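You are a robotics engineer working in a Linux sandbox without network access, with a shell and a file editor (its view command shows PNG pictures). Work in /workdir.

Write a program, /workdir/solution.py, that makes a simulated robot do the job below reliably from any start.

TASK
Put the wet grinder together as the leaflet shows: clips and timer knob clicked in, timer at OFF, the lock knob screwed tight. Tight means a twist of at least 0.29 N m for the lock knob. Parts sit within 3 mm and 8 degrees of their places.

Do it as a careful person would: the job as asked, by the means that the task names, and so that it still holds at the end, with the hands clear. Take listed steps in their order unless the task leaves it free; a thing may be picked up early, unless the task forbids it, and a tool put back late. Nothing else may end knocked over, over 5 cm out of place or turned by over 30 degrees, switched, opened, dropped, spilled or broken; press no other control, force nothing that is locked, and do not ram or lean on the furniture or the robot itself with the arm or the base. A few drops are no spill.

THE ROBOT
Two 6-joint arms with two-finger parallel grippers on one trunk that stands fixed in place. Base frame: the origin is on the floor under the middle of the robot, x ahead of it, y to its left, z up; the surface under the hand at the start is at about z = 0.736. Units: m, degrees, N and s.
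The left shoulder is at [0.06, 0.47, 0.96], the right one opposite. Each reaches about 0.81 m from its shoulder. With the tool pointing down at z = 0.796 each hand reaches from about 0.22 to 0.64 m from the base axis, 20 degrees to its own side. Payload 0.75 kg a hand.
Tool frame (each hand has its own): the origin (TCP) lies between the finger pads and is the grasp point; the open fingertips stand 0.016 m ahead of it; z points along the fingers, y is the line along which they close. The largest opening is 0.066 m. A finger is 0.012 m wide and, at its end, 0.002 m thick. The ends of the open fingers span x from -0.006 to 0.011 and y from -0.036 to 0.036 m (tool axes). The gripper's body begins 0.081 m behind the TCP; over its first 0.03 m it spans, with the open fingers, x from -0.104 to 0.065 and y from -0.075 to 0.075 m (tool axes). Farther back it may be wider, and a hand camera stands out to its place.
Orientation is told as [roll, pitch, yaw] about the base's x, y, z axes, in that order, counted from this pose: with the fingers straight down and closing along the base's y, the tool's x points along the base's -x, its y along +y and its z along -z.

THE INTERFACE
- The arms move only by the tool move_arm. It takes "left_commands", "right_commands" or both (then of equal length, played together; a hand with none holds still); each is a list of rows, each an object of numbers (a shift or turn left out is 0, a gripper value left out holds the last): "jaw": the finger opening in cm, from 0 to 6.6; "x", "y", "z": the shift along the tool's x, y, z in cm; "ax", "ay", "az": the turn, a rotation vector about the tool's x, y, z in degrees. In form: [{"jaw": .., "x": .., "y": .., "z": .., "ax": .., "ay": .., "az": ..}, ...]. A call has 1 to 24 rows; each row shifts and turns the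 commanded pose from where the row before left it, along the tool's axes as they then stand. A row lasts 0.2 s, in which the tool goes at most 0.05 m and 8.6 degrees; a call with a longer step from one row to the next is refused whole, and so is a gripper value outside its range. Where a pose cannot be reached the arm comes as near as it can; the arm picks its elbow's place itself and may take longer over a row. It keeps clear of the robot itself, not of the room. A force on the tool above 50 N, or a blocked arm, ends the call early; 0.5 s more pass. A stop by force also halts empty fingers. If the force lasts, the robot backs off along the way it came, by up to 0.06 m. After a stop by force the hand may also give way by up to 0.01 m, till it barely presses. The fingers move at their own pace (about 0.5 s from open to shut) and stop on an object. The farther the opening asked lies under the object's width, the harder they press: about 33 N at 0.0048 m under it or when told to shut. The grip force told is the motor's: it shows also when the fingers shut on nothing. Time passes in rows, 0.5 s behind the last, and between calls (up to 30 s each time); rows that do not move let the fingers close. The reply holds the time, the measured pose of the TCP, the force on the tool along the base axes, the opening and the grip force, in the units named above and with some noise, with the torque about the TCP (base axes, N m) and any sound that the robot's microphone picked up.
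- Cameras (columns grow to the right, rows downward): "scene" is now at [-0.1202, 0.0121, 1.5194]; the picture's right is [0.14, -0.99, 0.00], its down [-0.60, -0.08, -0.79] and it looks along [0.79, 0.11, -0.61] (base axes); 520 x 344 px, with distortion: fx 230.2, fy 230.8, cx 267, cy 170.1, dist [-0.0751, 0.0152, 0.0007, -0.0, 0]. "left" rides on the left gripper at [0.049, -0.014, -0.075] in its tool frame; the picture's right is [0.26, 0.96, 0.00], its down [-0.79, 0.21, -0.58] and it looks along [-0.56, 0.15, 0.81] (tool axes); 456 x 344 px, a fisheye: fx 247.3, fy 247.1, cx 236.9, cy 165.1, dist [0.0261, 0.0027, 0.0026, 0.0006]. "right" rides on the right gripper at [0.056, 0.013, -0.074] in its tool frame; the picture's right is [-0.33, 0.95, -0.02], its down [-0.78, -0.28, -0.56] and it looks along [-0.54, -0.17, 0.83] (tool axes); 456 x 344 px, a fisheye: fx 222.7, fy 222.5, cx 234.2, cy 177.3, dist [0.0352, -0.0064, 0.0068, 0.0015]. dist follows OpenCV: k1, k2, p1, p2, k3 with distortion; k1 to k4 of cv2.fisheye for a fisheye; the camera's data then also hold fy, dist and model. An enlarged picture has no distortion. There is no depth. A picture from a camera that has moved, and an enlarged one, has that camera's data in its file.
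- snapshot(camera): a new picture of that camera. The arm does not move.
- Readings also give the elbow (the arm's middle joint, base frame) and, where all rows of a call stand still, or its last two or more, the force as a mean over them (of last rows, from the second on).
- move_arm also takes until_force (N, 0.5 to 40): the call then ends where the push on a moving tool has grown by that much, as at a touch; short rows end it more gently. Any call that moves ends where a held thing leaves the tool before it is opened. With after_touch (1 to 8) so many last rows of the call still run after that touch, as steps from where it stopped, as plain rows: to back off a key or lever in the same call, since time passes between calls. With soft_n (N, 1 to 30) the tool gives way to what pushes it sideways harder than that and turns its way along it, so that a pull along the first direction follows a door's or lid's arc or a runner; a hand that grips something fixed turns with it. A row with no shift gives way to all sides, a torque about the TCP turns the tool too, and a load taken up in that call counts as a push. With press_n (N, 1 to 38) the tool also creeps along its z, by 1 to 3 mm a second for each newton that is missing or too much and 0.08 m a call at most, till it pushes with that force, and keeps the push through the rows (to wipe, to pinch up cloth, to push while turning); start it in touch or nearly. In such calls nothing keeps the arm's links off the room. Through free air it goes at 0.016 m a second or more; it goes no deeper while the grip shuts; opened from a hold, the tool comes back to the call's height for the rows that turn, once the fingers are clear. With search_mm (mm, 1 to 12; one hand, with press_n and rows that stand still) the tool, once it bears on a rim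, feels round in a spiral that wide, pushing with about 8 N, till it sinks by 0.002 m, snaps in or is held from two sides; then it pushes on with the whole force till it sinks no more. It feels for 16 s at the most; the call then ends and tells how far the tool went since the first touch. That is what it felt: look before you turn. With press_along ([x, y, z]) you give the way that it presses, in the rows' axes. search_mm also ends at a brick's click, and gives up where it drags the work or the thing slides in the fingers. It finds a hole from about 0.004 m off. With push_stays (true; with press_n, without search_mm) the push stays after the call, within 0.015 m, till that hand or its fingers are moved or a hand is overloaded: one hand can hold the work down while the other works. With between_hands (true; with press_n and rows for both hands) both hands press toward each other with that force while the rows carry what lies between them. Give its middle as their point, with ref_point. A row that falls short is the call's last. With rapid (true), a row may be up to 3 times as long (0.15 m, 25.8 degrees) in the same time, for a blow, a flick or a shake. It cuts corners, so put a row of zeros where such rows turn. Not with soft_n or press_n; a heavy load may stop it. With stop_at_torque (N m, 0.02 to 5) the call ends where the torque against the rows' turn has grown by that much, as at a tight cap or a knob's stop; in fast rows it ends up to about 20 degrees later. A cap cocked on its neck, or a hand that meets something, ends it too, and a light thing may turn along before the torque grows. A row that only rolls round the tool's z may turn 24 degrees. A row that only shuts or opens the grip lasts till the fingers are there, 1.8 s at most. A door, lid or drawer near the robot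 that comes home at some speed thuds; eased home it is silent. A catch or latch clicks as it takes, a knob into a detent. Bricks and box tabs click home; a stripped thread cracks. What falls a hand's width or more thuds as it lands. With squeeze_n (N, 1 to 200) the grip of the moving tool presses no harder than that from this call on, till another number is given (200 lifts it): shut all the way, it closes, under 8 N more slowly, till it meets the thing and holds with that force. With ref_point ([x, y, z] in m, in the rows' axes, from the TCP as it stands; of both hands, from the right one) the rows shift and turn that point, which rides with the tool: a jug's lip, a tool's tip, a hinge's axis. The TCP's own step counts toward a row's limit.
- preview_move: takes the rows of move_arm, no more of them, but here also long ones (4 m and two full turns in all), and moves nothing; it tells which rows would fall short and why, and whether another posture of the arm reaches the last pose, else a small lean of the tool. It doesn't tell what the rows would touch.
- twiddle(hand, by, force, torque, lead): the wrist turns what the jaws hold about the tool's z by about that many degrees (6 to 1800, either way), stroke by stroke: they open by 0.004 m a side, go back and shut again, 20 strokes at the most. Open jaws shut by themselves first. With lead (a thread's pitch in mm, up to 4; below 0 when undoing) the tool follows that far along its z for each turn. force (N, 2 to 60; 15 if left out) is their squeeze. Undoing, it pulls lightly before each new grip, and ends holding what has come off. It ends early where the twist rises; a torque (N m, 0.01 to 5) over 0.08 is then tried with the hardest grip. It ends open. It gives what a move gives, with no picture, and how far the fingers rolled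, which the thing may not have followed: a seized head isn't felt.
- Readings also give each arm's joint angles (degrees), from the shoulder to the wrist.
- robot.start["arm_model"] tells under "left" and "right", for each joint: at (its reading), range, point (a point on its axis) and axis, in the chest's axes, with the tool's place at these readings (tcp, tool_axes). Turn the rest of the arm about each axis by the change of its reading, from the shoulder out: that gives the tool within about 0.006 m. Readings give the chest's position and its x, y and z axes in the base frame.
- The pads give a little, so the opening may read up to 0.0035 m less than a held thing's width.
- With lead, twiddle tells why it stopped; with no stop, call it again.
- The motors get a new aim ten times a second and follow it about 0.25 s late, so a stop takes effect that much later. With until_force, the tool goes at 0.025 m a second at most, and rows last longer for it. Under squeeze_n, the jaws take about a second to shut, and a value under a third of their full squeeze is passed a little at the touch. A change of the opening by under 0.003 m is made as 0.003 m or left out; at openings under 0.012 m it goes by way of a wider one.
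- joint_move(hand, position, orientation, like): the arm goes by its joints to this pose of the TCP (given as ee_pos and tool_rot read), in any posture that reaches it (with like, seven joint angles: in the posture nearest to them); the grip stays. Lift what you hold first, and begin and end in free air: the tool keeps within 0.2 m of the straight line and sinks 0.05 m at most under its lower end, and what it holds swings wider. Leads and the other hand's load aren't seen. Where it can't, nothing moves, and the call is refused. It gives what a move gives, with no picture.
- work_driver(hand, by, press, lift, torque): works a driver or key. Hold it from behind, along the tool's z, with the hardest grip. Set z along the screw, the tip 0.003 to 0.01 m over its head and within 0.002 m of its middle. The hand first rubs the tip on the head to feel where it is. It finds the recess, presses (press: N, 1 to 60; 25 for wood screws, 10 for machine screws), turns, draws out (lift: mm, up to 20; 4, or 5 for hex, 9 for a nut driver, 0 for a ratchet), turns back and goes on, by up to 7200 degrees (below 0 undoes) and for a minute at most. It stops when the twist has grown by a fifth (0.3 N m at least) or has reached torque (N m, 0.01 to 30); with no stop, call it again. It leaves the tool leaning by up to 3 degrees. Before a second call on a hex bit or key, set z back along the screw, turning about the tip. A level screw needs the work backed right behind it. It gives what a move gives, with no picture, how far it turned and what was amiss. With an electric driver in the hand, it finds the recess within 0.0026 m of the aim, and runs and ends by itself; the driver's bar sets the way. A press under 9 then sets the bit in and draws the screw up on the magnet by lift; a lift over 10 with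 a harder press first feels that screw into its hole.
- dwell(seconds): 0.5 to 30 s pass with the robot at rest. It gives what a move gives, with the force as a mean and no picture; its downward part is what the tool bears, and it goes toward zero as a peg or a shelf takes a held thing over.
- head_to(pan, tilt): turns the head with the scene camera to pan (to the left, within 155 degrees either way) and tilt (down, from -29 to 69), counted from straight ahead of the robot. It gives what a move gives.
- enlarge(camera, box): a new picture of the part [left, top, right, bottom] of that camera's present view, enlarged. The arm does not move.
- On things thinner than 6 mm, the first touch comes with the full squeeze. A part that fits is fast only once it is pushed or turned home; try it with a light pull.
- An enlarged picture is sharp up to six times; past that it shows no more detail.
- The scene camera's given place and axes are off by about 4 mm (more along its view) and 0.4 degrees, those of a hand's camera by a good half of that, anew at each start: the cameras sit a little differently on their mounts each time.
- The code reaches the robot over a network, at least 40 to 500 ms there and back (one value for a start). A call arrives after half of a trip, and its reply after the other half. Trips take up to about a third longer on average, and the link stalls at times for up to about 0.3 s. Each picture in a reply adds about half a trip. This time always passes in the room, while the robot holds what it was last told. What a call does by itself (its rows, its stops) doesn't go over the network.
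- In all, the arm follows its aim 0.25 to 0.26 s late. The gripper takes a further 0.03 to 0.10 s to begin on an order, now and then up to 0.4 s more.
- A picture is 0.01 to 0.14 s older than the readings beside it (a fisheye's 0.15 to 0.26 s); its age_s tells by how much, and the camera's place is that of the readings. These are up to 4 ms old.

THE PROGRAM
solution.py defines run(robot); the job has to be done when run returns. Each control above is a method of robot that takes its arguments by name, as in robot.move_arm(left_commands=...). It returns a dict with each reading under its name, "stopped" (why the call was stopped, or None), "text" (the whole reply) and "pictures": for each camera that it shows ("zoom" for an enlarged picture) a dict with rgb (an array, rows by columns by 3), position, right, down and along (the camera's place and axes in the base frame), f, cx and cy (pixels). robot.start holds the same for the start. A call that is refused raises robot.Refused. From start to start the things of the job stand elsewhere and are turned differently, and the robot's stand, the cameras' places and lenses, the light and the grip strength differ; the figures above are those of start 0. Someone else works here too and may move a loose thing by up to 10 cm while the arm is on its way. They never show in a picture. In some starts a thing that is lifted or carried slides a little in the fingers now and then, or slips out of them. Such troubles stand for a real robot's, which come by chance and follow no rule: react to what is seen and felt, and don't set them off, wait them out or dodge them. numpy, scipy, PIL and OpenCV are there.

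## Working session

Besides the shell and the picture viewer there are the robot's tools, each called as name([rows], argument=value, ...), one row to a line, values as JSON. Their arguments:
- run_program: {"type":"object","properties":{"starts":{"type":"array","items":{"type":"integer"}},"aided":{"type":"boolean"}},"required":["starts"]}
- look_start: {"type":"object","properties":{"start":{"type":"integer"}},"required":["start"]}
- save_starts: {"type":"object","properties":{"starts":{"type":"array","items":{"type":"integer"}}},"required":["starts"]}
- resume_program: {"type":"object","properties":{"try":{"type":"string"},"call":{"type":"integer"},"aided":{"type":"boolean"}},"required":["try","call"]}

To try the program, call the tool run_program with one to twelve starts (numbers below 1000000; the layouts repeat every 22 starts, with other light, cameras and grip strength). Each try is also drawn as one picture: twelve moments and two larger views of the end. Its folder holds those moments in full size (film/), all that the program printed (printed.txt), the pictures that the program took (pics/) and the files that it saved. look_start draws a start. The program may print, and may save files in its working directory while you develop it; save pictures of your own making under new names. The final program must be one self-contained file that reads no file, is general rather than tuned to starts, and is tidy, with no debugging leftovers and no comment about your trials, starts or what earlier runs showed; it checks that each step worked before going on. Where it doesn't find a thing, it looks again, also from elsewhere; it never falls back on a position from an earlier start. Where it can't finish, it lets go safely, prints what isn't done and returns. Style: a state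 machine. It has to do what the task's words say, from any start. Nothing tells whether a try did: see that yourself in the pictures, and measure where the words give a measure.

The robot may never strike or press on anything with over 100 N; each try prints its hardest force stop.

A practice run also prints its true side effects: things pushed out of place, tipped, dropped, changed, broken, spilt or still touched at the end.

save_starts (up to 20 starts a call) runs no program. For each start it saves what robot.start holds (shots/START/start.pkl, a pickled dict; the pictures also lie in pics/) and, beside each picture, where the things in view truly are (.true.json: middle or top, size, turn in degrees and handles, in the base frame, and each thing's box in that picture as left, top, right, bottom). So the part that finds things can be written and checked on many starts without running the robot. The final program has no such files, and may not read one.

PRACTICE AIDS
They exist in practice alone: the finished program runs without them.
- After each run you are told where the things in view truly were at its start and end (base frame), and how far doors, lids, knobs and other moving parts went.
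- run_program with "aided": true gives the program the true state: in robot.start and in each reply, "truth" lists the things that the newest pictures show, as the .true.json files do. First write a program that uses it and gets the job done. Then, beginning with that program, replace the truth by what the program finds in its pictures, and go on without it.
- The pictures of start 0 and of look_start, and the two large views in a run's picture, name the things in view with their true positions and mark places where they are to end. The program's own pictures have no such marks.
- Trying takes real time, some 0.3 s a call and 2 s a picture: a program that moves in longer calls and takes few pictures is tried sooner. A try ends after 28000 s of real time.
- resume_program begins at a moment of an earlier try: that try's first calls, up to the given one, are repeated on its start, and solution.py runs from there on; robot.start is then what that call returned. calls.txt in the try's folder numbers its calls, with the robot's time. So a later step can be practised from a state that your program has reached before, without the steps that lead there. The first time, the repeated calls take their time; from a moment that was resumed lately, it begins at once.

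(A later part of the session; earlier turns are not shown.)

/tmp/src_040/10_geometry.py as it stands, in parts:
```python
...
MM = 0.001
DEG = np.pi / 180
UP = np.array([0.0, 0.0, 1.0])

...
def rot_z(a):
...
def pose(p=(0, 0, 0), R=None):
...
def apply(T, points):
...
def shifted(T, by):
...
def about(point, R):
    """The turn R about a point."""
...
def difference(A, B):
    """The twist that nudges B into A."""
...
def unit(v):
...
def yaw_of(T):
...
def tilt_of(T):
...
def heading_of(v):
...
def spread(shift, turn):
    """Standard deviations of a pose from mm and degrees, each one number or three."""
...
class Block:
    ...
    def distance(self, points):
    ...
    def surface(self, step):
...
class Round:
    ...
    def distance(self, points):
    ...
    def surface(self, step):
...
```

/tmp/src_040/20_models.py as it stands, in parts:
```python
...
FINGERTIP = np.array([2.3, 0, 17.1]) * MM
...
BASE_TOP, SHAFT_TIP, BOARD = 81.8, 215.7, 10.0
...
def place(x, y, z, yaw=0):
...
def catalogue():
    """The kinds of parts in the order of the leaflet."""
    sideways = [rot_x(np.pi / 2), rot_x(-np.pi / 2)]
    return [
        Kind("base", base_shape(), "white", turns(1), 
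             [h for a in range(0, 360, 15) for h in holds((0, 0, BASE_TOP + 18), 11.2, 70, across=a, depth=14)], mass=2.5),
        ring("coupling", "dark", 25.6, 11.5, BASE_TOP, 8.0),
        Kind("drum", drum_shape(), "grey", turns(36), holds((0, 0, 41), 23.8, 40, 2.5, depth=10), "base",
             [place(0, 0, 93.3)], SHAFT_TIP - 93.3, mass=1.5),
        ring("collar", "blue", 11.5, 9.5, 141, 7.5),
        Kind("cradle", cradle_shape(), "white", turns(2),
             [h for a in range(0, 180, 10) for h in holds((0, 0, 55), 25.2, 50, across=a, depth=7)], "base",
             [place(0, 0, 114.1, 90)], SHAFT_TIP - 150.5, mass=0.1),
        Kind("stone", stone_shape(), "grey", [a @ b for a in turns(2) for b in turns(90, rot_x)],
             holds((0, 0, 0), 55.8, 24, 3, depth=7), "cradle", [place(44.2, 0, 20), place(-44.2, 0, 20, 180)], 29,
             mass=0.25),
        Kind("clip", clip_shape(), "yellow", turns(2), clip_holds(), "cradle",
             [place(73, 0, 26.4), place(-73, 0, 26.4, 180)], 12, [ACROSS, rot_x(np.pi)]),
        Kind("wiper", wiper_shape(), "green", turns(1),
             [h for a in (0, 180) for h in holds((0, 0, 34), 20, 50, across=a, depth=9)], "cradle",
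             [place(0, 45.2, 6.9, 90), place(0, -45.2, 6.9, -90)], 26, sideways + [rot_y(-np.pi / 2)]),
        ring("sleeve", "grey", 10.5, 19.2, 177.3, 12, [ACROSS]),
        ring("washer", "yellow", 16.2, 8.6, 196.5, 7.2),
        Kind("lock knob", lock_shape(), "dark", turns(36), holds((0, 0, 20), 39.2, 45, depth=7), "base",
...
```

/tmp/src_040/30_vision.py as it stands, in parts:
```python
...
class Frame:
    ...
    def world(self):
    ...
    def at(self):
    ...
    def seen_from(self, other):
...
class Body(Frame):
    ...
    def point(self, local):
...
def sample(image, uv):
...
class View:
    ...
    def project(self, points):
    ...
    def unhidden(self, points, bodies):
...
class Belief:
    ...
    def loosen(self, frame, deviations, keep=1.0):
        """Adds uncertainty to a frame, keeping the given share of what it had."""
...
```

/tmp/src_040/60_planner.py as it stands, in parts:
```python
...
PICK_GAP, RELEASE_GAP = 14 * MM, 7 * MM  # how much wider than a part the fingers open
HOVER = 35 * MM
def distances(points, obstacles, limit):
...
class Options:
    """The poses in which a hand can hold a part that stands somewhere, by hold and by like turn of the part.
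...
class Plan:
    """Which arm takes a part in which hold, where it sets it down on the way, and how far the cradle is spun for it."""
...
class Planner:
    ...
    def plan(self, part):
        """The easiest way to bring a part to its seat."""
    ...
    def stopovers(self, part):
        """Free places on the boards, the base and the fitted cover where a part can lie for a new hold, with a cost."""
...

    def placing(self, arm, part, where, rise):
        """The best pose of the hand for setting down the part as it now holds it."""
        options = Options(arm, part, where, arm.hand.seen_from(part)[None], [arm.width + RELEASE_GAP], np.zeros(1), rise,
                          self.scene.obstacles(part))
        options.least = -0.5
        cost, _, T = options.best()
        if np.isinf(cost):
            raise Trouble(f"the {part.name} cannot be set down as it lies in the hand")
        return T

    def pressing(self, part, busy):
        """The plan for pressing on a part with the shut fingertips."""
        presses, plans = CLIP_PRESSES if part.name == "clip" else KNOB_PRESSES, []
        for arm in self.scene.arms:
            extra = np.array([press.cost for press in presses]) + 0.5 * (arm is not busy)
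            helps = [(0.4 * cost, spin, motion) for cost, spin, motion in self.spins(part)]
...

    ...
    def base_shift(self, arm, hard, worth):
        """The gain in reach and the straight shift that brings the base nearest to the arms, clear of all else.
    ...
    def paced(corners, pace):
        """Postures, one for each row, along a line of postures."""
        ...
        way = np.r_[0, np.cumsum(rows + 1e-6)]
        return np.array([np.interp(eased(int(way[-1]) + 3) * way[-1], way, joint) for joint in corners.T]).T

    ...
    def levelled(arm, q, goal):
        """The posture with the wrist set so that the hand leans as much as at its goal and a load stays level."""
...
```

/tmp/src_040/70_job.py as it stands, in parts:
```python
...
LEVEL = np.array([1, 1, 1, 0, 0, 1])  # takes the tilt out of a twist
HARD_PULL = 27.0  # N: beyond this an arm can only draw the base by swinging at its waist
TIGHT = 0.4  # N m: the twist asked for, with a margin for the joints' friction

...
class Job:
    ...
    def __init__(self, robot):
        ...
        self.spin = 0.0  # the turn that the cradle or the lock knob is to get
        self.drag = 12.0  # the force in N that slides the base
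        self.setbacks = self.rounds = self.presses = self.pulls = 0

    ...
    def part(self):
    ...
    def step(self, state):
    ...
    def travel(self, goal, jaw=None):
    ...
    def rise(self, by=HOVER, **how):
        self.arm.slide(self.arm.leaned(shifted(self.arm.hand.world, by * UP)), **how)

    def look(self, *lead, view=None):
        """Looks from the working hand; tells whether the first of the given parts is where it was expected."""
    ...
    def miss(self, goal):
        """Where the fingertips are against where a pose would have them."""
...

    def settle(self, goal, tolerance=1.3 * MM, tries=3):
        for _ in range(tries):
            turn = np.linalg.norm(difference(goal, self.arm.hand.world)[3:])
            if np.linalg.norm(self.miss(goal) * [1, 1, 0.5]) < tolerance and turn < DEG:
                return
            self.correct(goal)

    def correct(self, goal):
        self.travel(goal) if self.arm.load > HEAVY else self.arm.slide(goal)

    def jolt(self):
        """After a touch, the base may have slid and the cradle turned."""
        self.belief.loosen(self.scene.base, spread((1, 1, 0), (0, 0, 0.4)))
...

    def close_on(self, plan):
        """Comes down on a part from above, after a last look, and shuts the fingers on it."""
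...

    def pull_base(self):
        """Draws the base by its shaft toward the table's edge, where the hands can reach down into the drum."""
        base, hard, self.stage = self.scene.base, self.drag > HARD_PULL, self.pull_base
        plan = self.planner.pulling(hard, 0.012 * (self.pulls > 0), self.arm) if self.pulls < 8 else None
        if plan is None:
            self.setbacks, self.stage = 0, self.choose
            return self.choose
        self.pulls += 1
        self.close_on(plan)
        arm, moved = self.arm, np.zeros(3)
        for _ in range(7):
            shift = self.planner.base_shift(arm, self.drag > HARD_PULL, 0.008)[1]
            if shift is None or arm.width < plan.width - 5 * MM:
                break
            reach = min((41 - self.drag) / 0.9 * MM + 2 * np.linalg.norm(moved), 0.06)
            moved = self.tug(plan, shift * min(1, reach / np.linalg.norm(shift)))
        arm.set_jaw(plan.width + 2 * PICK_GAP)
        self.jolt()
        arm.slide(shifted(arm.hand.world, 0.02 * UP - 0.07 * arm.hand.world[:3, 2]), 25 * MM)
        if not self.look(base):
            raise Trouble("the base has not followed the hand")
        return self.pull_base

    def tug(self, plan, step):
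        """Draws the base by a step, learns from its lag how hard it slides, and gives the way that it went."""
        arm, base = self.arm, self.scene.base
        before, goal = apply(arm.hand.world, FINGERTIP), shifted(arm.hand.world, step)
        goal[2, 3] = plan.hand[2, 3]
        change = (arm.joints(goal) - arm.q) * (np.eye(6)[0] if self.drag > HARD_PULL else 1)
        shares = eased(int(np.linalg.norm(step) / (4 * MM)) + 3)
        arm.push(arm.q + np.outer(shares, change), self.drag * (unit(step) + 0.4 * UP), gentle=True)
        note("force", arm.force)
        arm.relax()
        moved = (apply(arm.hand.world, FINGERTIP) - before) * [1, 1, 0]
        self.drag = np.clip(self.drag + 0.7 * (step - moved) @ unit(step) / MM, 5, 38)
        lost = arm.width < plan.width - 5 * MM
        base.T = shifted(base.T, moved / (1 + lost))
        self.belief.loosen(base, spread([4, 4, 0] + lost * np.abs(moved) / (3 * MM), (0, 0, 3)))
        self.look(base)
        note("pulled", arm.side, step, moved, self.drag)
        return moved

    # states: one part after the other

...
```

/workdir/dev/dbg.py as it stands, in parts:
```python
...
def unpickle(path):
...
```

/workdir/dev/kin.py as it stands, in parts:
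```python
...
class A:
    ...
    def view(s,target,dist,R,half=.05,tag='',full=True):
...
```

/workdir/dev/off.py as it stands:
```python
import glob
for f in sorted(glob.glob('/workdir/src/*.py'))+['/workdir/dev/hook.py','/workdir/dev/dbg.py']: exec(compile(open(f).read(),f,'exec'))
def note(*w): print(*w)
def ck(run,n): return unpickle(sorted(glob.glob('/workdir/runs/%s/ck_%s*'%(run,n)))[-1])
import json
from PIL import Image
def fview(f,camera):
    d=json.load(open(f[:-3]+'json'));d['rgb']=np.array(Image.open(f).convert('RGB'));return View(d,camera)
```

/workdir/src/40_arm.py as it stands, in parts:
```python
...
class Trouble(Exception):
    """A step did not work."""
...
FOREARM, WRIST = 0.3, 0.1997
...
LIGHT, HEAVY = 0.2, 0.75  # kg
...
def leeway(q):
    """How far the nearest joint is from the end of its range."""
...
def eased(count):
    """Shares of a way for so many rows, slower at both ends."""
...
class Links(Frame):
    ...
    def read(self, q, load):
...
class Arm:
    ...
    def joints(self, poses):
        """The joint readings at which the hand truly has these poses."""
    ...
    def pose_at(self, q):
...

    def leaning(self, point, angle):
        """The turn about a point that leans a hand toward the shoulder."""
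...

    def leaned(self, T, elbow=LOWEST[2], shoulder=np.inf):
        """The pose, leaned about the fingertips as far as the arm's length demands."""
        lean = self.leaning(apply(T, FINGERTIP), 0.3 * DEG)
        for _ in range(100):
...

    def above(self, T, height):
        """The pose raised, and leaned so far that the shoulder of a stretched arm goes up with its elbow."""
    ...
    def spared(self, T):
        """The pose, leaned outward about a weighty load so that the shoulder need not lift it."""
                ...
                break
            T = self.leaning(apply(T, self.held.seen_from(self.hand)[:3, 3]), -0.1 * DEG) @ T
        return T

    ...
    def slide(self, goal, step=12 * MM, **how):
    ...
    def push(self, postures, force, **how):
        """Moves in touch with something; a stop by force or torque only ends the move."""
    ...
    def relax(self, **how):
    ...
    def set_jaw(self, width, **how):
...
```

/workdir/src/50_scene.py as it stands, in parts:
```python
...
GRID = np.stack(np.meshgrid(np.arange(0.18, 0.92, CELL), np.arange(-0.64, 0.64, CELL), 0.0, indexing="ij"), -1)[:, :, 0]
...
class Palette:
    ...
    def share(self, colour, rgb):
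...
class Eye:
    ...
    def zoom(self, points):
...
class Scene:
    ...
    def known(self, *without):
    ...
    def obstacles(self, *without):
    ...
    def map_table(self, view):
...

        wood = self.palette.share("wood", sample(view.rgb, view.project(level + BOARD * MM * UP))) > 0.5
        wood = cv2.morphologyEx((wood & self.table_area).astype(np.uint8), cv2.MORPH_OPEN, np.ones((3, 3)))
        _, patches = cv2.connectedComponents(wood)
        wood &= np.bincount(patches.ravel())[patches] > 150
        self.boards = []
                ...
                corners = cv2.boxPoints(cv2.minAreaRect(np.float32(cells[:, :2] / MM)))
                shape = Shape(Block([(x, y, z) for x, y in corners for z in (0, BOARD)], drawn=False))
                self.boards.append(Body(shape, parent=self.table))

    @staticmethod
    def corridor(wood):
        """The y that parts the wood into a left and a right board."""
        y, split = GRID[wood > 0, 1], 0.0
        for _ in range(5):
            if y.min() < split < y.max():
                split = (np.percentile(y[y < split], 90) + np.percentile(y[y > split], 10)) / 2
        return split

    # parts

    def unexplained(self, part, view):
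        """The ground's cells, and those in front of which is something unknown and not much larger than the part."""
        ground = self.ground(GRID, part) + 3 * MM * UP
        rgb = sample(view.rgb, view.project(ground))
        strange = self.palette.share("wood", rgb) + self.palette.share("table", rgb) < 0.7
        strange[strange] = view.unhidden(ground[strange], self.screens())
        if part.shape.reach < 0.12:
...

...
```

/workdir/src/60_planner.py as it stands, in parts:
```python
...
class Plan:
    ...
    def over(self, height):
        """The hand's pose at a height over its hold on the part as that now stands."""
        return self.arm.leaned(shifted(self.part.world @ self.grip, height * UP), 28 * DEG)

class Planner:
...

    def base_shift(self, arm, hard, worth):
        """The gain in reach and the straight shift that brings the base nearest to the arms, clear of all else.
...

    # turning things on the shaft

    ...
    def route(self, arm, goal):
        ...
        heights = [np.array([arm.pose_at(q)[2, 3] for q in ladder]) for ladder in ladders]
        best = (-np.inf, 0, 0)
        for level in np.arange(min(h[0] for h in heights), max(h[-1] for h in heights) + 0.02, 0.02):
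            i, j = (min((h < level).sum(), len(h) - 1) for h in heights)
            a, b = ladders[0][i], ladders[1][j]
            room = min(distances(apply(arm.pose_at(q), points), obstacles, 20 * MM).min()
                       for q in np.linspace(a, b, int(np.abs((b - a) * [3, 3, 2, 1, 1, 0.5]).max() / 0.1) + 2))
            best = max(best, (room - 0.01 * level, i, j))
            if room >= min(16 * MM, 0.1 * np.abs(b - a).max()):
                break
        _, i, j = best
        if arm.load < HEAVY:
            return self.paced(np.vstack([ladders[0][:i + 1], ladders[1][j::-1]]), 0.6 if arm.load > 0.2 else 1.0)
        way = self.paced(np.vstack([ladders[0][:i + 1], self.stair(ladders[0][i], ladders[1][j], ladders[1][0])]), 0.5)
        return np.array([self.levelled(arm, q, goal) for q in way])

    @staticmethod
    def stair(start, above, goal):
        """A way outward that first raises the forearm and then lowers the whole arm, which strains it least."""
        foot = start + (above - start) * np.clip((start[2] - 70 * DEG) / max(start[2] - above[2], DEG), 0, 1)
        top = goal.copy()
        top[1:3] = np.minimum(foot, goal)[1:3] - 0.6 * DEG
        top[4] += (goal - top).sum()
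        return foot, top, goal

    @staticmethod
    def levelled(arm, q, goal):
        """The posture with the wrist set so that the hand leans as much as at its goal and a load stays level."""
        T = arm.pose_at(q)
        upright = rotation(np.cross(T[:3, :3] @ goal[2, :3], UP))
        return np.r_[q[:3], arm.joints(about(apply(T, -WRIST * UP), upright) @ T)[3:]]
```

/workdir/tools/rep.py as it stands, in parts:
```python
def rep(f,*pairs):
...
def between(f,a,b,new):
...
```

View /tmp/m.jpg

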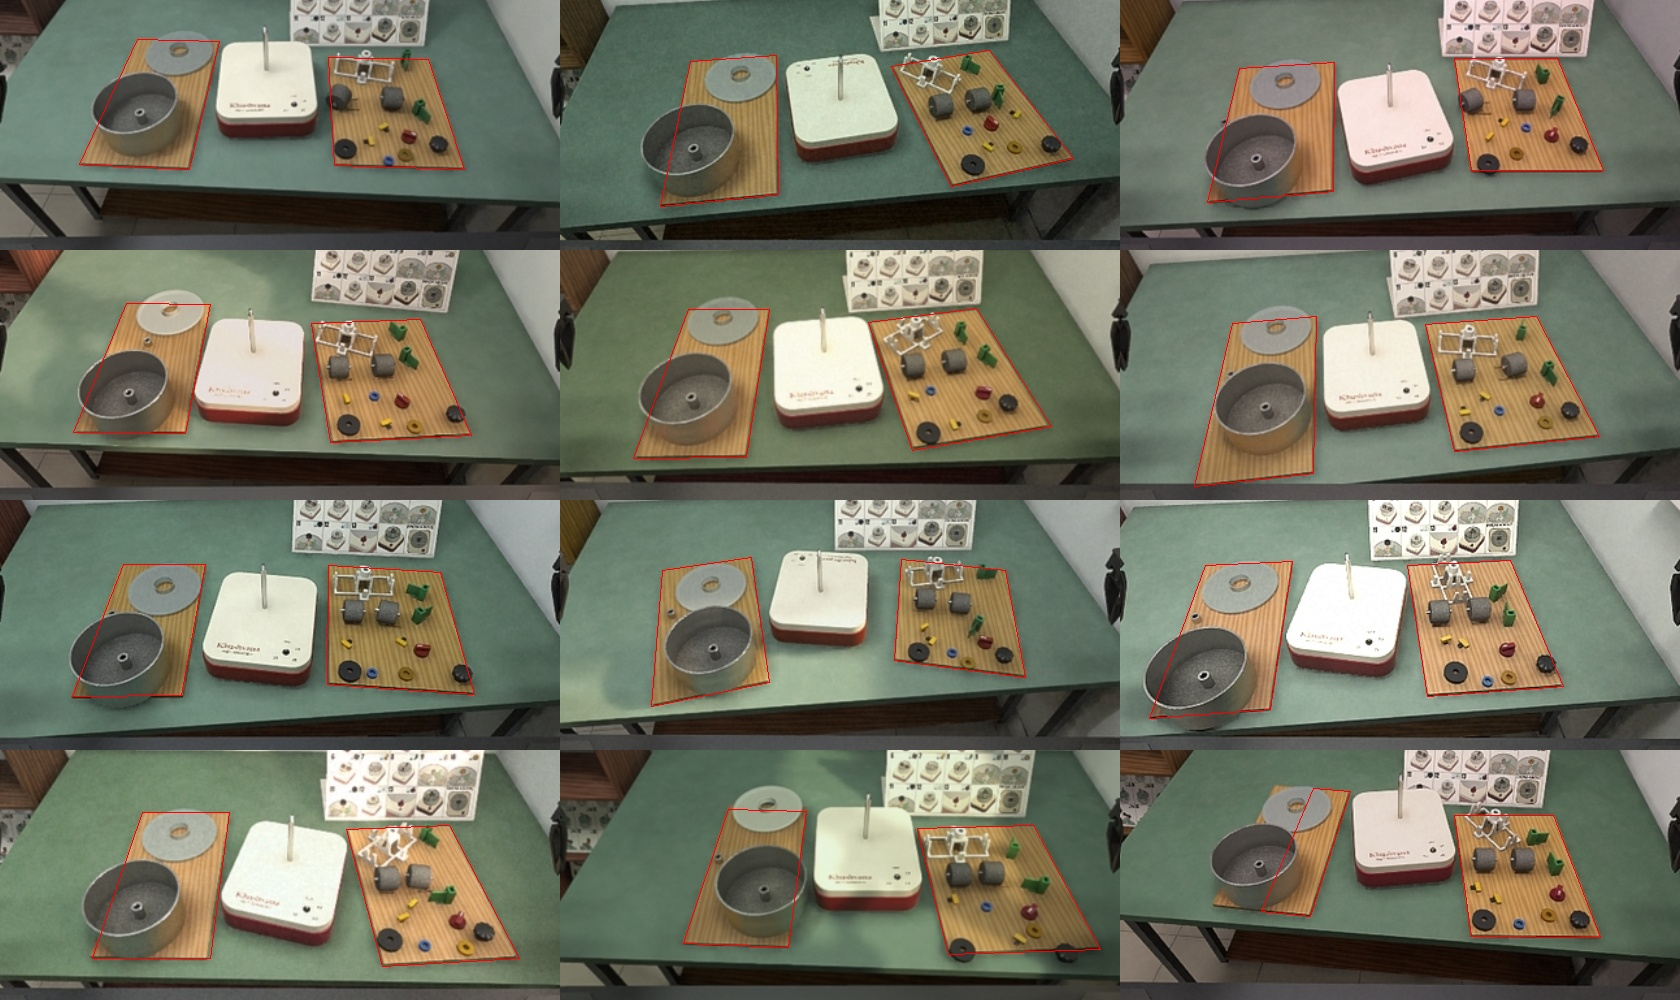

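```bash
cd /workdir && cat > /tmp/t2.py <<'EOF'
exec(open('/workdir/dev/off.py').read())
ims=[]
for s in range(12):
    J=unpickle(sorted(glob.glob('runs/040_start%d/ck_*calibrate*'%s))[0]);S=J.scene
    v=fview(sorted(glob.glob('runs/040_start%d/pics/*zoom.png'%s))[0],S.head.camera)
    level=GRID+(S.table.at[2]+.01)*UP;rgb=sample(v.rgb,v.project(level))
    wood=S.palette.share('wood',rgb)>.5
    wood=cv2.morphologyEx((wood&S.table_area).astype(np.uint8),cv2.MORPH_OPEN,np.ones((3,3)))
    n,p=cv2.connectedComponents(wood)
    print(s,[(int((p==k).sum()),GRID[p==k].mean(0)[:2].round(2).tolist()) for k in range(1,n)])
EOF
python /tmp/t2.py; python tools/mont.py /tmp/m.jpg 4 0.8 $(ls runs/040_start10/pics/*zoom.png | head -12)
```

```text
0 [(4692, [0.53, -0.29]), (2518, [0.5, 0.27]), (151, [0.68, -0.28]), (155, [0.7, -0.19]), (486, [0.74, 0.4]), (31, [0.69, -0.24]), (49, [0.77, 0.29]), (32, [0.79, 0.19])]
1 [(3231, [0.48, 0.25]), (5382, [0.54, -0.36]), (143, [0.66, -0.29]), (32, [0.68, -0.25]), (50, [0.69, 0.27]), (130, [0.71, -0.22]), (31, [0.75, 0.18]), (9, [0.86, -0.41])]
2 [(63, [0.31, 0.39]), (2844, [0.52, 0.25]), (5367, [0.54, -0.32]), (55, [0.66, 0.31]), (32, [0.68, -0.27]), (143, [0.7, -0.23]), (12, [0.74, -0.26])]
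3 [(5249, [0.48, -0.27]), (2841, [0.56, 0.29]), (113, [0.36, 0.43]), (37, [0.62, -0.18]), (156, [0.63, -0.14]), (33, [0.66, -0.1]), (19, [0.67, -0.16]), (50, [0.74, 0.31])]
4 [(3302, [0.46, 0.28]), (5837, [0.5, -0.29]), (119, [0.61, -0.17]), (31, [0.62, -0.21]), (101, [0.66, -0.24]), (57, [0.7, 0.32]), (18, [0.72, 0.42])]
5 [(1707, [0.29, 0.3]), (5994, [0.5, -0.26]), (1408, [0.56, 0.32]), (157, [0.6, -0.23]), (151, [0.61, -0.14]), (38, [0.6, -0.18]), (50, [0.67, 0.34])]
6 [(5348, [0.49, -0.29]), (1123, [0.43, 0.24]), (54, [0.31, 0.42]), (591, [0.63, 0.41]), (137, [0.63, -0.27]), (149, [0.63, -0.18]), (40, [0.63, -0.23]), (56, [0.63, 0.3]), (86, [0.69, 0.22])]
7 [(1286, [0.49, 0.41]), (1028, [0.53, 0.22]), (4613, [0.53, -0.31]), (45, [0.64, 0.34]), (117, [0.67, -0.23]), (106, [0.69, -0.32]), (29, [0.67, -0.27])]
8 [(29, [0.26, 0.49]), (2750, [0.5, 0.36]), (5874, [0.51, -0.2]), (9, [0.42, 0.0]), (66, [0.64, 0.42]), (19, [0.65, -0.13]), (65, [0.69, -0.12]), (9, [0.77, -0.11]), (18, [0.78, -0.22]), (9, [0.8, -0.19])]
9 [(5077, [0.45, -0.35]), (2301, [0.45, 0.19]), (76, [0.29, 0.37]), (118, [0.56, -0.26]), (400, [0.63, 0.36]), (110, [0.61, -0.33]), (61, [0.65, 0.26]), (37, [0.65, -0.28])]
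10 [(5343, [0.45, -0.4]), (2546, [0.5, 0.23]), (144, [0.59, -0.26]), (140, [0.59, -0.36]), (39, [0.58, -0.31]), (151, [0.64, -0.26]), (9, [0.75, 0.2]), (9, [0.77, -0.34]), (18, [0.79, 0.63])]
11 [(5058, [0.5, -0.31]), (2214, [0.57, 0.21]), (104, [0.41, 0.4]), (131, [0.62, -0.28]), (37, [0.66, -0.25]), (101, [0.7, -0.23]), (27, [0.69, 0.38]), (50, [0.74, 0.29]), (55, [0.82, 0.36])]
```

View /tmp/m.jpg

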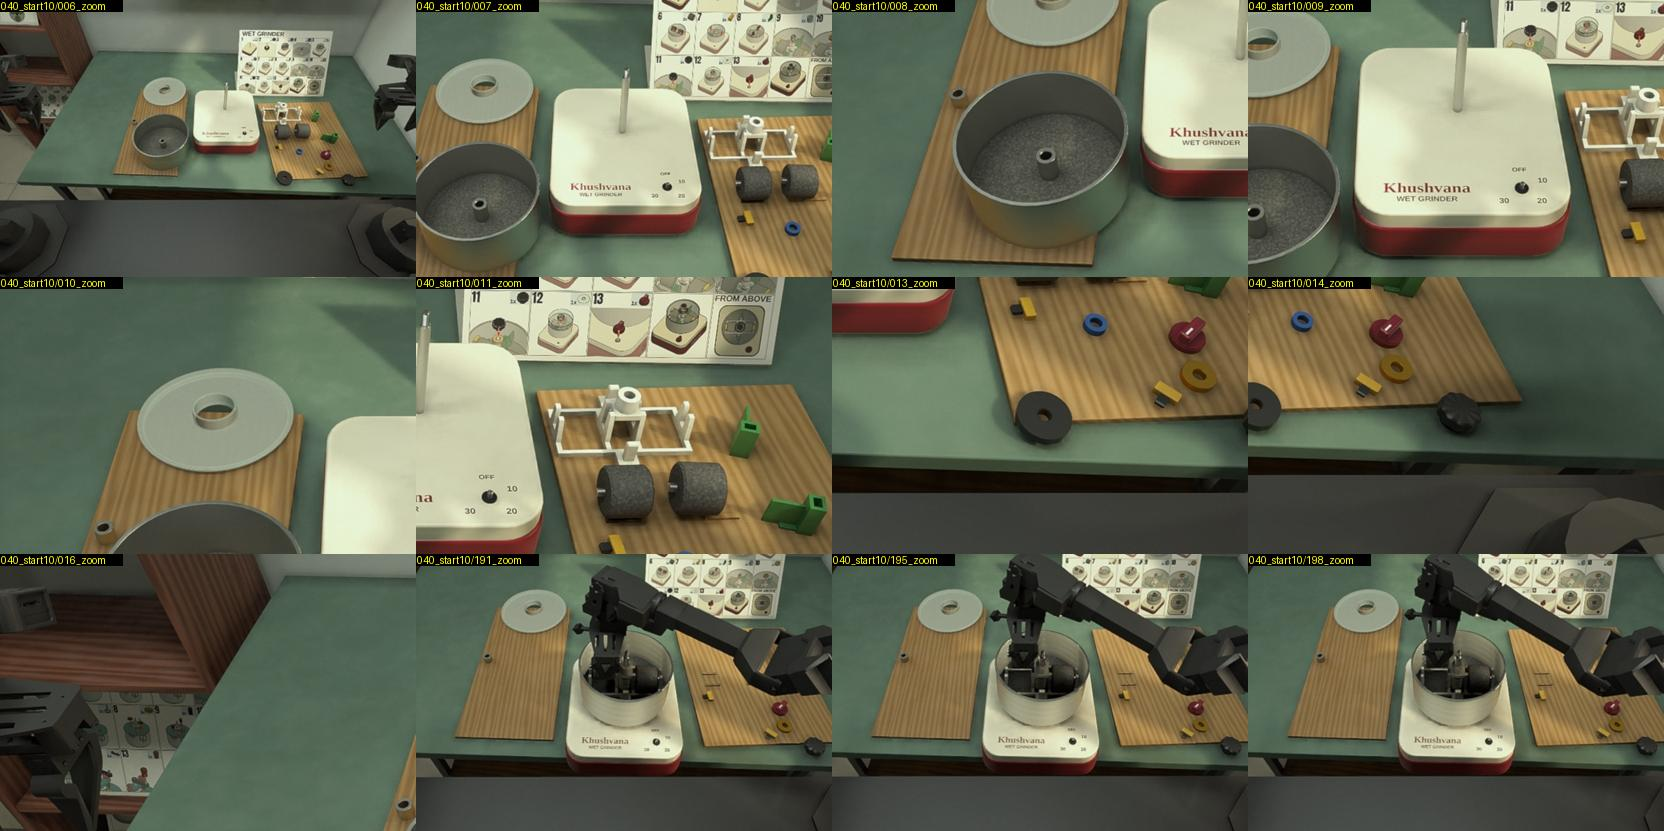

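```bash
cd /workdir && cat > /tmp/e3.py <<'EOF'
from rep import rep,between
f='src/20_models.py'
rep(f,'SHAFT_TIP - 93.3, mass=1.5)','SHAFT_TIP - 93.3, mass=1.4)','''             mass=0.25),''','''             mass=0.42),''')
f='src/40_arm.py'
rep(f,'''        lean = self.leaning(apply(T, FINGERTIP), 0.3 * DEG)''','''        lean = self.leaning(self.tip(T), 0.3 * DEG)''',
'''            T = self.leaning(apply(T, self.held.seen_from(self.hand)[:3, 3]), -0.1 * DEG) @ T''','''            T = self.leaning(self.tip(T), -0.1 * DEG) @ T''',
'''    def leaning(self, point, angle):''','''    def tip(self, T):
        """Where the fingertips are, or what they hold, when the hand has a pose."""
        return apply(T, self.held.seen_from(self.hand)[:3, 3] if self.held else FINGERTIP)

    def leaning(self, point, angle):''',
'''"""The pose, leaned about the fingertips as far as the arm's length demands."""''','''"""The pose, leaned about its tip as far as the arm's length demands."""''')
f='src/50_scene.py'
rep(f,'''[patches] > 150''','''[patches] > 24''',
'''        wood = cv2.morphologyEx((wood & self.table_area)''','''        wood[wood] = view.unhidden(level[wood] + BOARD * MM * UP, [self.base] * self.base.found)
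        wood = cv2.morphologyEx((wood & self.table_area)''',
'''for z in (0, BOARD)]''','''for z in (-100, BOARD)]''')
f='src/60_planner.py'
rep(f,'''        return self.arm.leaned(shifted(self.part.world @ self.grip, height * UP), 28 * DEG)''','''        return self.arm.above(self.part.world @ self.grip, height)''')
between(f,'    def base_shift(self, arm, hard, worth):','    # turning things on the shaft','''    def base_shift(self, worth):
        """The straight shift that brings the base nearest to the arms, clear of all else, if it gains enough reach."""
        scene, base = self.scene, self.scene.base
        foot = base.shape.solids[1]
        outline = foot.surface(0.02)
        outline = outline[(outline[:, 2] < 2 * MM) & (foot.distance(outline + 0.02 * UP) > -MM)]
        outline = base.point(np.vstack([outline + z * UP for z in (-0.04, 0.005, 0.015, 0.04)]))
        shifts = np.array([(x, y, 0) for x in np.arange(0, -0.2, -0.005) for y in np.arange(-0.08, 0.081, 0.005)])
        length, moved = np.linalg.norm(shifts, axis=1), outline + shifts[:, None]
        overhang = (np.polyval(scene.front, moved[..., 1]) - moved[..., 0]).max(1)
        left, right = (np.linalg.norm((base.at + shifts - arm.root[:3, 3])[:, :2], axis=1) for arm in scene.arms)
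        cost = (np.maximum(right, 0.53) + 0.4 * np.maximum(left, 0.53) + 0.1 * length + 4 * np.maximum(left, 0.6)
                + 2 * np.maximum(np.minimum(left, right), 0.59) + 1.2 * np.maximum(overhang, 0))
        free = (overhang < 40 * MM) & (moved[..., 0].min(1) > 0.21) & (cost < cost[length.argmin()] - worth) & (length > 12 * MM)
        needs = [(other, other.distance(outline, 8 * MM).min() - MM) for other in scene.known(base) + scene.boards]
        for shift in shifts[free][np.argsort(cost[free])]:
            if all(other.distance(outline + share * shift, 8 * MM).min() > need
                   for share in np.linspace(1, 0, 12) for other, need in needs[::-1]):
                return shift
        return None

    def pulling(self, shift, busy):
        """The plan for taking the base by its shaft so as to shift it, if an arm reaches."""
        base, plans = self.scene.base, []
        for arm in self.scene.arms:
            own = np.array([hold.cost for hold in base.kind.holds]) + 0.3 * (arm is not busy)
            options = self.options(arm, base, base.world, 2 * PICK_GAP, HOVER, own)
            options.cost += 4 * (1 - (options.poses[..., :3, 1] @ unit(shift)) ** 2)
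            options.cost += 2 * (arm.joints(options.poses)[..., 5] / (100 * DEG)) ** 4
            cost, h, T = options.best()
            plans += [Plan(cost, arm, base, h, T)] * int(cost < np.inf)
        return min(plans, key=lambda plan: plan.cost, default=None)

    @staticmethod
    def towing(arm, step):
        """Postures that draw the fingertips along a step.

        The hand swings round them, so that waist and wrist do the work and shoulder and elbow stand still.
        """
        T, shoulder, postures = arm.hand.world, arm.shoulder.at * FLAT, []
        tip, wrist = apply(T, np.array([FINGERTIP, -WRIST * UP])) * FLAT
        reach, hand = np.linalg.norm(wrist - shoulder), np.linalg.norm(wrist - tip)
        side = np.sign(np.cross(shoulder - tip, wrist - tip)[2])
        for share in eased(int(np.linalg.norm(step) / (4 * MM)) + 3):
            inward = shoulder - tip - share * step
            cos = (inward @ inward + hand ** 2 - reach ** 2) / (2 * np.linalg.norm(inward) * hand)
            turn = heading_of(inward) + side * np.arccos(np.clip(cos, -1, 1)) - heading_of(wrist - tip)
            q = arm.joints(shifted(about(tip, rot_z(turn)) @ T, share * step))
            if not -0.35 < cos < 1 or leeway(q) < 0:
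                break
            postures.append(np.r_[q[0], arm.q[1:3], q[3:]])
        return np.array(postures)

''')
between(f,'    @staticmethod\n    def ladder(','    @staticmethod\n    def paced(','''    @staticmethod
    def ladder(arm, q, ceiling):
        """Postures that raise the hand step by step, drawing it in where the arm does not reach."""
        rungs, T = [q], arm.pose_at(q)
        while T[2, 3] < ceiling:
            T = arm.above(T, 15 * MM)
            for _ in range(12):
                q = arm.joints(T)
                if q[4] >= min(18 * DEG, rungs[0][4]) and abs(q[3] - rungs[-1][3]) < 15 * DEG:
                    break
                T = pose(T[:3, 3], arm.pose_at(np.r_[q[:3], rungs[-1][3:]])[:3, :3])
            if leeway(q) < -2 * DEG:
                break
            rungs.append(q)
        return np.array(rungs)

''')
between(f,'        best = (-np.inf, 0, 0)','    @staticmethod\n    def levelled(','''        best = (-np.inf, 0, 0)
        for level in np.arange(min(h[0] for h in heights), max(h[-1] for h in heights) + 0.02, 0.02):
            i, j = (min((h < level).sum(), len(h) - 1) for h in heights)
            corners = self.crossing(arm, ladders[0][i], ladders[1][j])
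            way = np.vstack([np.linspace(a, b, int(np.abs((b - a) * [3, 3, 2, 1, 1, 0.5]).max() / 0.1) + 2)
                             for a, b in zip(corners, corners[1:])])
            room = min(distances(apply(arm.pose_at(self.levelled(arm, q, goal)), points), obstacles, 20 * MM).min() for q in way)
            best = max(best, (room - 0.01 * level, i, j))
            if room >= min((16 + 3 * arm.load) * MM, 0.1 * np.abs(corners[-1] - corners[0]).max() - 2 * MM, 19 * MM):
                break
        _, i, j = best
        corners = np.vstack([ladders[0][:i], self.crossing(arm, ladders[0][i], ladders[1][j]), ladders[1][:j][::-1]])
        return np.array([self.levelled(arm, q, goal) for q in self.paced(corners, 0.55 if arm.load > LIGHT else 1.0)])

    @staticmethod
    def crossing(arm, a, b):
        """The corners of the way between two postures.

        Where it is stretched, an arm with a weighty load first goes up in shoulder and elbow, then down in both.
        """
        if arm.load < LIGHT or min(a[2], b[2]) > arm.stretched:
            return np.array([a, b])
        foot = a + (b - a) * np.clip((a[2] - arm.stretched) / (a[2] - b[2] + 1e-9), 0, 1)
        start, end = (foot, b) if b[2] < a[2] else (a, foot)
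        top = (end if b[2] < a[2] else start).copy()
        top[1:3] = np.minimum(start, end)[1:3] - 0.6 * DEG
        top[4] += ((end if b[2] < a[2] else start) - top).sum()
        return np.array([a, start, top, end, b])

''')
rep(f,'''        T = arm.pose_at(q)
        upright =''','''        if arm.load < HEAVY:
            return q
        T = arm.pose_at(q)
        upright =''','''leans as much as at its goal and a load stays level''','''leans as much as at its goal and a heavy load stays level''')
rep('src/10_geometry.py','''UP = np.array([0.0, 0.0, 1.0])''','''UP, FLAT = np.array([0.0, 0.0, 1.0]), np.array([1.0, 1.0, 0.0])''')
EOF
grep -n "^UP" src/10_geometry.py; PYTHONPATH=tools python /tmp/e3.py; sed -n 1,95p src/10_geometry.py
```

```text
10:UP = np.array([0.0, 0.0, 1.0])
import re

import cv2
import numpy as np
from scipy.spatial import ConvexHull
from scipy.spatial.transform import Rotation

MM = 0.001
DEG = np.pi / 180
UP, FLAT = np.array([0.0, 0.0, 1.0]), np.array([1.0, 1.0, 0.0])


# ---------------------------------------------------------------- poses

def rot_x(a):
    c, s = np.cos(a), np.sin(a)
    return np.array([[1, 0, 0], [0, c, -s], [0, s, c]])


def rot_y(a):
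    c, s = np.cos(a), np.sin(a)
    return np.array([[c, 0, s], [0, 1, 0], [-s, 0, c]])


def rot_z(a):
    c, s = np.cos(a), np.sin(a)
    return np.array([[c, -s, 0], [s, c, 0], [0, 0, 1]])


def pose(p=(0, 0, 0), R=None):
    T = np.eye(4)
    T[:3, 3] = p
    if R is not None:
        T[:3, :3] = R
    return T


def inverse(T):
    return pose(-T[:3, :3].T @ T[:3, 3], T[:3, :3].T)


def apply(T, points):
    return np.asarray(points, float) @ T[:3, :3].T + T[:3, 3]


def shifted(T, by):
    return pose(T[:3, 3] + by, T[:3, :3])


def about(point, R):
    """The turn R about a point."""
    return pose(point - R @ point, R)


def rotation(vector):
    return cv2.Rodrigues(np.array(vector, float))[0]


def nudged(T, twist):
    """T shifted and turned about its own origin, in its parent's axes."""
    return pose(T[:3, 3] + twist[:3], rotation(twist[3:]) @ T[:3, :3])


def difference(A, B):
    """The twist that nudges B into A."""
    return np.r_[A[:3, 3] - B[:3, 3], Rotation.from_matrix(A[:3, :3] @ B[:3, :3].T).as_rotvec()]


def unit(v):
    return v / (np.linalg.norm(v, axis=-1, keepdims=True) + 1e-12)


def wrap(a, period=2 * np.pi):
    return (a + period / 2) % period - period / 2


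def yaw_of(T):
    return np.arctan2(T[1, 0] - T[0, 1], T[0, 0] + T[1, 1])


def tilt_of(T):
    return np.arccos(np.clip(T[2, 2], -1, 1))


def heading_of(v):
    return np.arctan2(v[1], v[0])


def spread(shift, turn):
    """Standard deviations of a pose from mm and degrees, each one number or three."""
    return np.r_[np.broadcast_to(shift, 3) * MM, np.broadcast_to(turn, 3) * DEG]


# ---------------------------------------------------------------- solids (sizes are given in mm)
```

```bash
cd /workdir && cat > /tmp/e4.py <<'EOF'
from rep import rep,between
f='src/60_planner.py'
rep(f,'''        return np.array([np.interp(eased(int(way[-1]) + 3) * way[-1], way, joint) for joint in corners.T]).T''',
'''        peak = (corners[:, 1] + corners[:, 2] / 2).argmin()
        stations = np.union1d(eased(int(way[-1]) + 3) * way[-1], [way[peak]] * (0.01 < way[peak] < way[-1] - 0.01))
        return np.array([np.interp(stations, way, joint) for joint in corners.T]).T''')
rep(f,'''[way[peak]] * (0.01 < way[peak] < way[-1] - 0.01))''','''[way[peak]] * int(0.01 < way[peak] < way[-1] - 0.01))''')
between(f,'    def placing(self, arm, part, where, rise):','    def pressing(','''    def settings(self, arm, where, rise, extra=0.0):
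        """The options for setting down the held part as it now lies in the hand."""
        return Options(arm, arm.held, where, arm.hand.seen_from(arm.held)[None], [arm.width + RELEASE_GAP], np.array([extra]),
                       rise, self.scene.obstacles(arm.held))

    def placing(self, arm, where, rise):
        """The best pose of the hand for setting down the held part at a place, if there is one."""
        options = self.settings(arm, where, rise)
        options.least = -0.5
        cost, _, T = options.best()
        return T if cost < np.inf else None

    def resting_place(self, arm):
        """The free place where the held part is most easily set down, if there is one."""
        places = [(self.settings(arm, where, HOVER, extra), where) for extra, where in self.stopovers(arm.held)]
        best = (np.inf, None)
        for options, where in sorted(places, key=lambda place: place[0].cost.min()):
            if options.cost.min() < best[0] and options.best()[0] < best[0]:
                best = (options.best()[0], where)
        return best[1]

''')
f='src/70_job.py'
rep(f,'''HARD_PULL = 27.0  # N: beyond this an arm can only draw the base by swinging at its waist
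''','',
'''        self.drag = 12.0  # the force in N that slides the base
''','',
'''        self.arm.slide(self.arm.leaned(shifted(self.arm.hand.world, by * UP)), **how)''','''        self.arm.slide(self.arm.above(self.arm.hand.world, by), **how)''')
between(f,'    def settle(self, goal','    def jolt(','''    def settle(self, goal, tolerance=1.3 * MM, tries=3):
        for _ in range(tries):
            aim = self.arm.spared(goal)
            turn = np.linalg.norm(difference(aim, self.arm.hand.world)[3:])
            if np.linalg.norm(self.miss(aim) * [1, 1, 0.5]) < tolerance and turn < DEG:
                return
            self.correct(aim)

    def correct(self, goal):
        self.travel(goal) if self.arm.load > LIGHT else self.arm.slide(goal)

''')
between(f,'    def pull_base(self):','    # states: one part after the other','''    def pull_base(self):
        """Draws the base by its shaft toward the table's edge, where the hands can reach down into the drum."""
        base, self.stage = self.scene.base, self.pull_base
        shift = self.planner.base_shift(0.012 * (self.pulls > 0)) if self.pulls < 8 else None
        plan = shift is not None and self.planner.pulling(shift, self.arm)
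        if not plan:
            self.setbacks, self.stage = 0, self.choose
            return self.choose
        self.pulls += 1
        self.close_on(plan)
        self.tow(plan, shift)
        arm = self.arm
        arm.set_jaw(plan.width + 2 * PICK_GAP)
        self.jolt()
        arm.slide(shifted(arm.hand.world, 0.02 * UP - 0.07 * arm.hand.world[:3, 2]), 25 * MM)
        if not self.look(base):
            raise Trouble("the base has not followed the hand")
        return self.pull_base

    def tow(self, plan, shift):
        """Draws the base step by step, and harder where it has lagged behind."""
        arm, base, reach, extra = self.arm, self.scene.base, 25 * MM, np.zeros(3)
        for _ in range(7):
            step = shift * min(1, reach / np.linalg.norm(shift))
            before, way = arm.tip(arm.hand.world), self.planner.towing(arm, step)
            if len(way) < 4:
                return
            arm.push(way, 12 * unit(step) + extra, gentle=True)
            note("force", arm.force, arm.q / DEG)
            arm.relax()
            after, lost = arm.tip(arm.hand.world), arm.width < plan.width - 5 * MM
            moved, lag = (after - before) * FLAT, (arm.tip(arm.pose_at(way[-1])) - after) * FLAT
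            reach, extra = 25 * MM + np.linalg.norm(moved), np.clip(extra + 0.35 * lag / MM, -14, 14)
            base.T = shifted(base.T, moved / (1 + lost))
            self.belief.loosen(base, spread([4, 4, 0] + lost * np.abs(moved) / (3 * MM), (0, 0, 4)))
            self.look(base)
            note("pulled", arm.side, step / MM, moved / MM, extra, yaw_of(base.world) / DEG)
            shift = self.planner.base_shift(0.008)
            if shift is None or lost:
                return

''')
EOF
PYTHONPATH=tools python /tmp/e4.py; cat > /tmp/t.py <<'EOF'
exec(open('/workdir/dev/off.py').read())
for s in range(12):
    J=unpickle(sorted(glob.glob('runs/040_start%d/ck_*pull_base*'%s))[0]);S=J.scene;P=J.planner
    for n in range(4):
        t=time.time();sh=P.base_shift(.012*(n>0))
        if sh is None: break
        pl=P.pulling(sh,J.arm)
        if not pl: print(s,'no plan');break
        a=pl.arm;q=a.joints(pl.hand);a.q=q;a.links.read(q,0)
        w=P.towing(a,sh)
        m=a.tip(a.pose_at(w[-1]))-a.tip(a.hand.world) if len(w) else np.zeros(3)
        print(s,a.side,(sh*1000).round()[:2],'cost %.1f lean %.0f'%(pl.cost,180-tilt_of(pl.hand)/DEG),(q/DEG).round(),(w[-1]/DEG).round() if len(w) else None,(m*1000).round(),'%.1fs'%(time.time()-t))
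        S.base.T=shifted(S.base.T,m*FLAT)
    print('   D',[round(float(np.linalg.norm((S.base.at-a.root[:3,3])[:2])),3) for a in J.arms])
EOF
python /tmp/t.py
```

```text
0 left [-170.  -10.] cost 4.5 lean 50 [-33.  56.  55. -44.  28.  53.] [-34.  56.  55. -53.  72. 100.] [-169.  -11.    0.] 1.2s
   D [0.59, 0.63]
1 right [-110.    5.] cost 2.3 lean 40 [ 40.  50.  62.  32.  36. -59.] [ 41.  50.  62.  43.  62. -99.] [-110.    5.    0.] 1.3s
   D [0.597, 0.59]
2 left [-75. -25.] cost 1.3 lean 35 [-44.  45.  72. -15.  31.  34.] [-45.  45.  72. -32.  45.  73.] [-76. -24.  -0.] 1.4s
   D [0.597, 0.588]
3 left [-50. -20.] cost 1.3 lean 35 [-36.  41.  77. -32.  34.  50.] [-37.  41.  77. -41.  44.  73.] [-50. -20.   0.] 1.4s
   D [0.589, 0.657]
4 left [-85. -25.] cost 1.4 lean 35 [-39.  44.  71. -27.  36.  50.] [-41.  44.  71. -37.  52.  83.] [-85. -25.   0.] 1.3s
   D [0.588, 0.607]
5 left [-110.  -40.] cost 1.3 lean 35 [-40.  36.  85. -31.  34.  51.] [-45.  36.  85. -41.  50.  84.] [-110.  -40.    0.] 1.4s
   D [0.547, 0.569]
6 left [-70. -15.] cost 1.3 lean 35 [-40.  42.  75. -27.  36.  42.] [-42.  42.  75. -39.  50.  75.] [-70. -15.   0.] 1.3s
   D [0.582, 0.604]
7 left [-130.  -50.] cost 1.9 lean 40 [-34.  47.  67. -38.  35.  53.] [-40.  47.  67. -49.  56.  89.] [-126.  -53.    0.] 1.3s
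   D [0.601, 0.584]
8 left [-85. -40.] cost 1.3 lean 35 [-36.  34.  88. -21.  25.  35.] [-38.  34.  88. -40.  42.  79.] [-84. -40.   0.] 1.5s
   D [0.548, 0.653]
9 right [-85.  10.] cost 1.2 lean 35 [ 39.  42.  73.  34.  40. -58.] [ 41.  42.  73.  41.  58. -90.] [-85.  10.   0.] 1.3s
   D [0.6, 0.563]
10 right [-175.    5.] cost 2.1 lean 35 [ 35.  45.  67.  23.  38. -42.] [  39.   45.   67.   35.   77. -113.] [-174.    6.   -0.] 1.5s
   D [0.621, 0.518]
11 right [-150.   45.] cost 4.3 lean 55 [ 36.  56.  56.  43.  19. -51.] [ 38.  56.  56.  62.  56. -96.] [-150.   45.   -0.] 1.4s
   D [0.594, 0.648]
```

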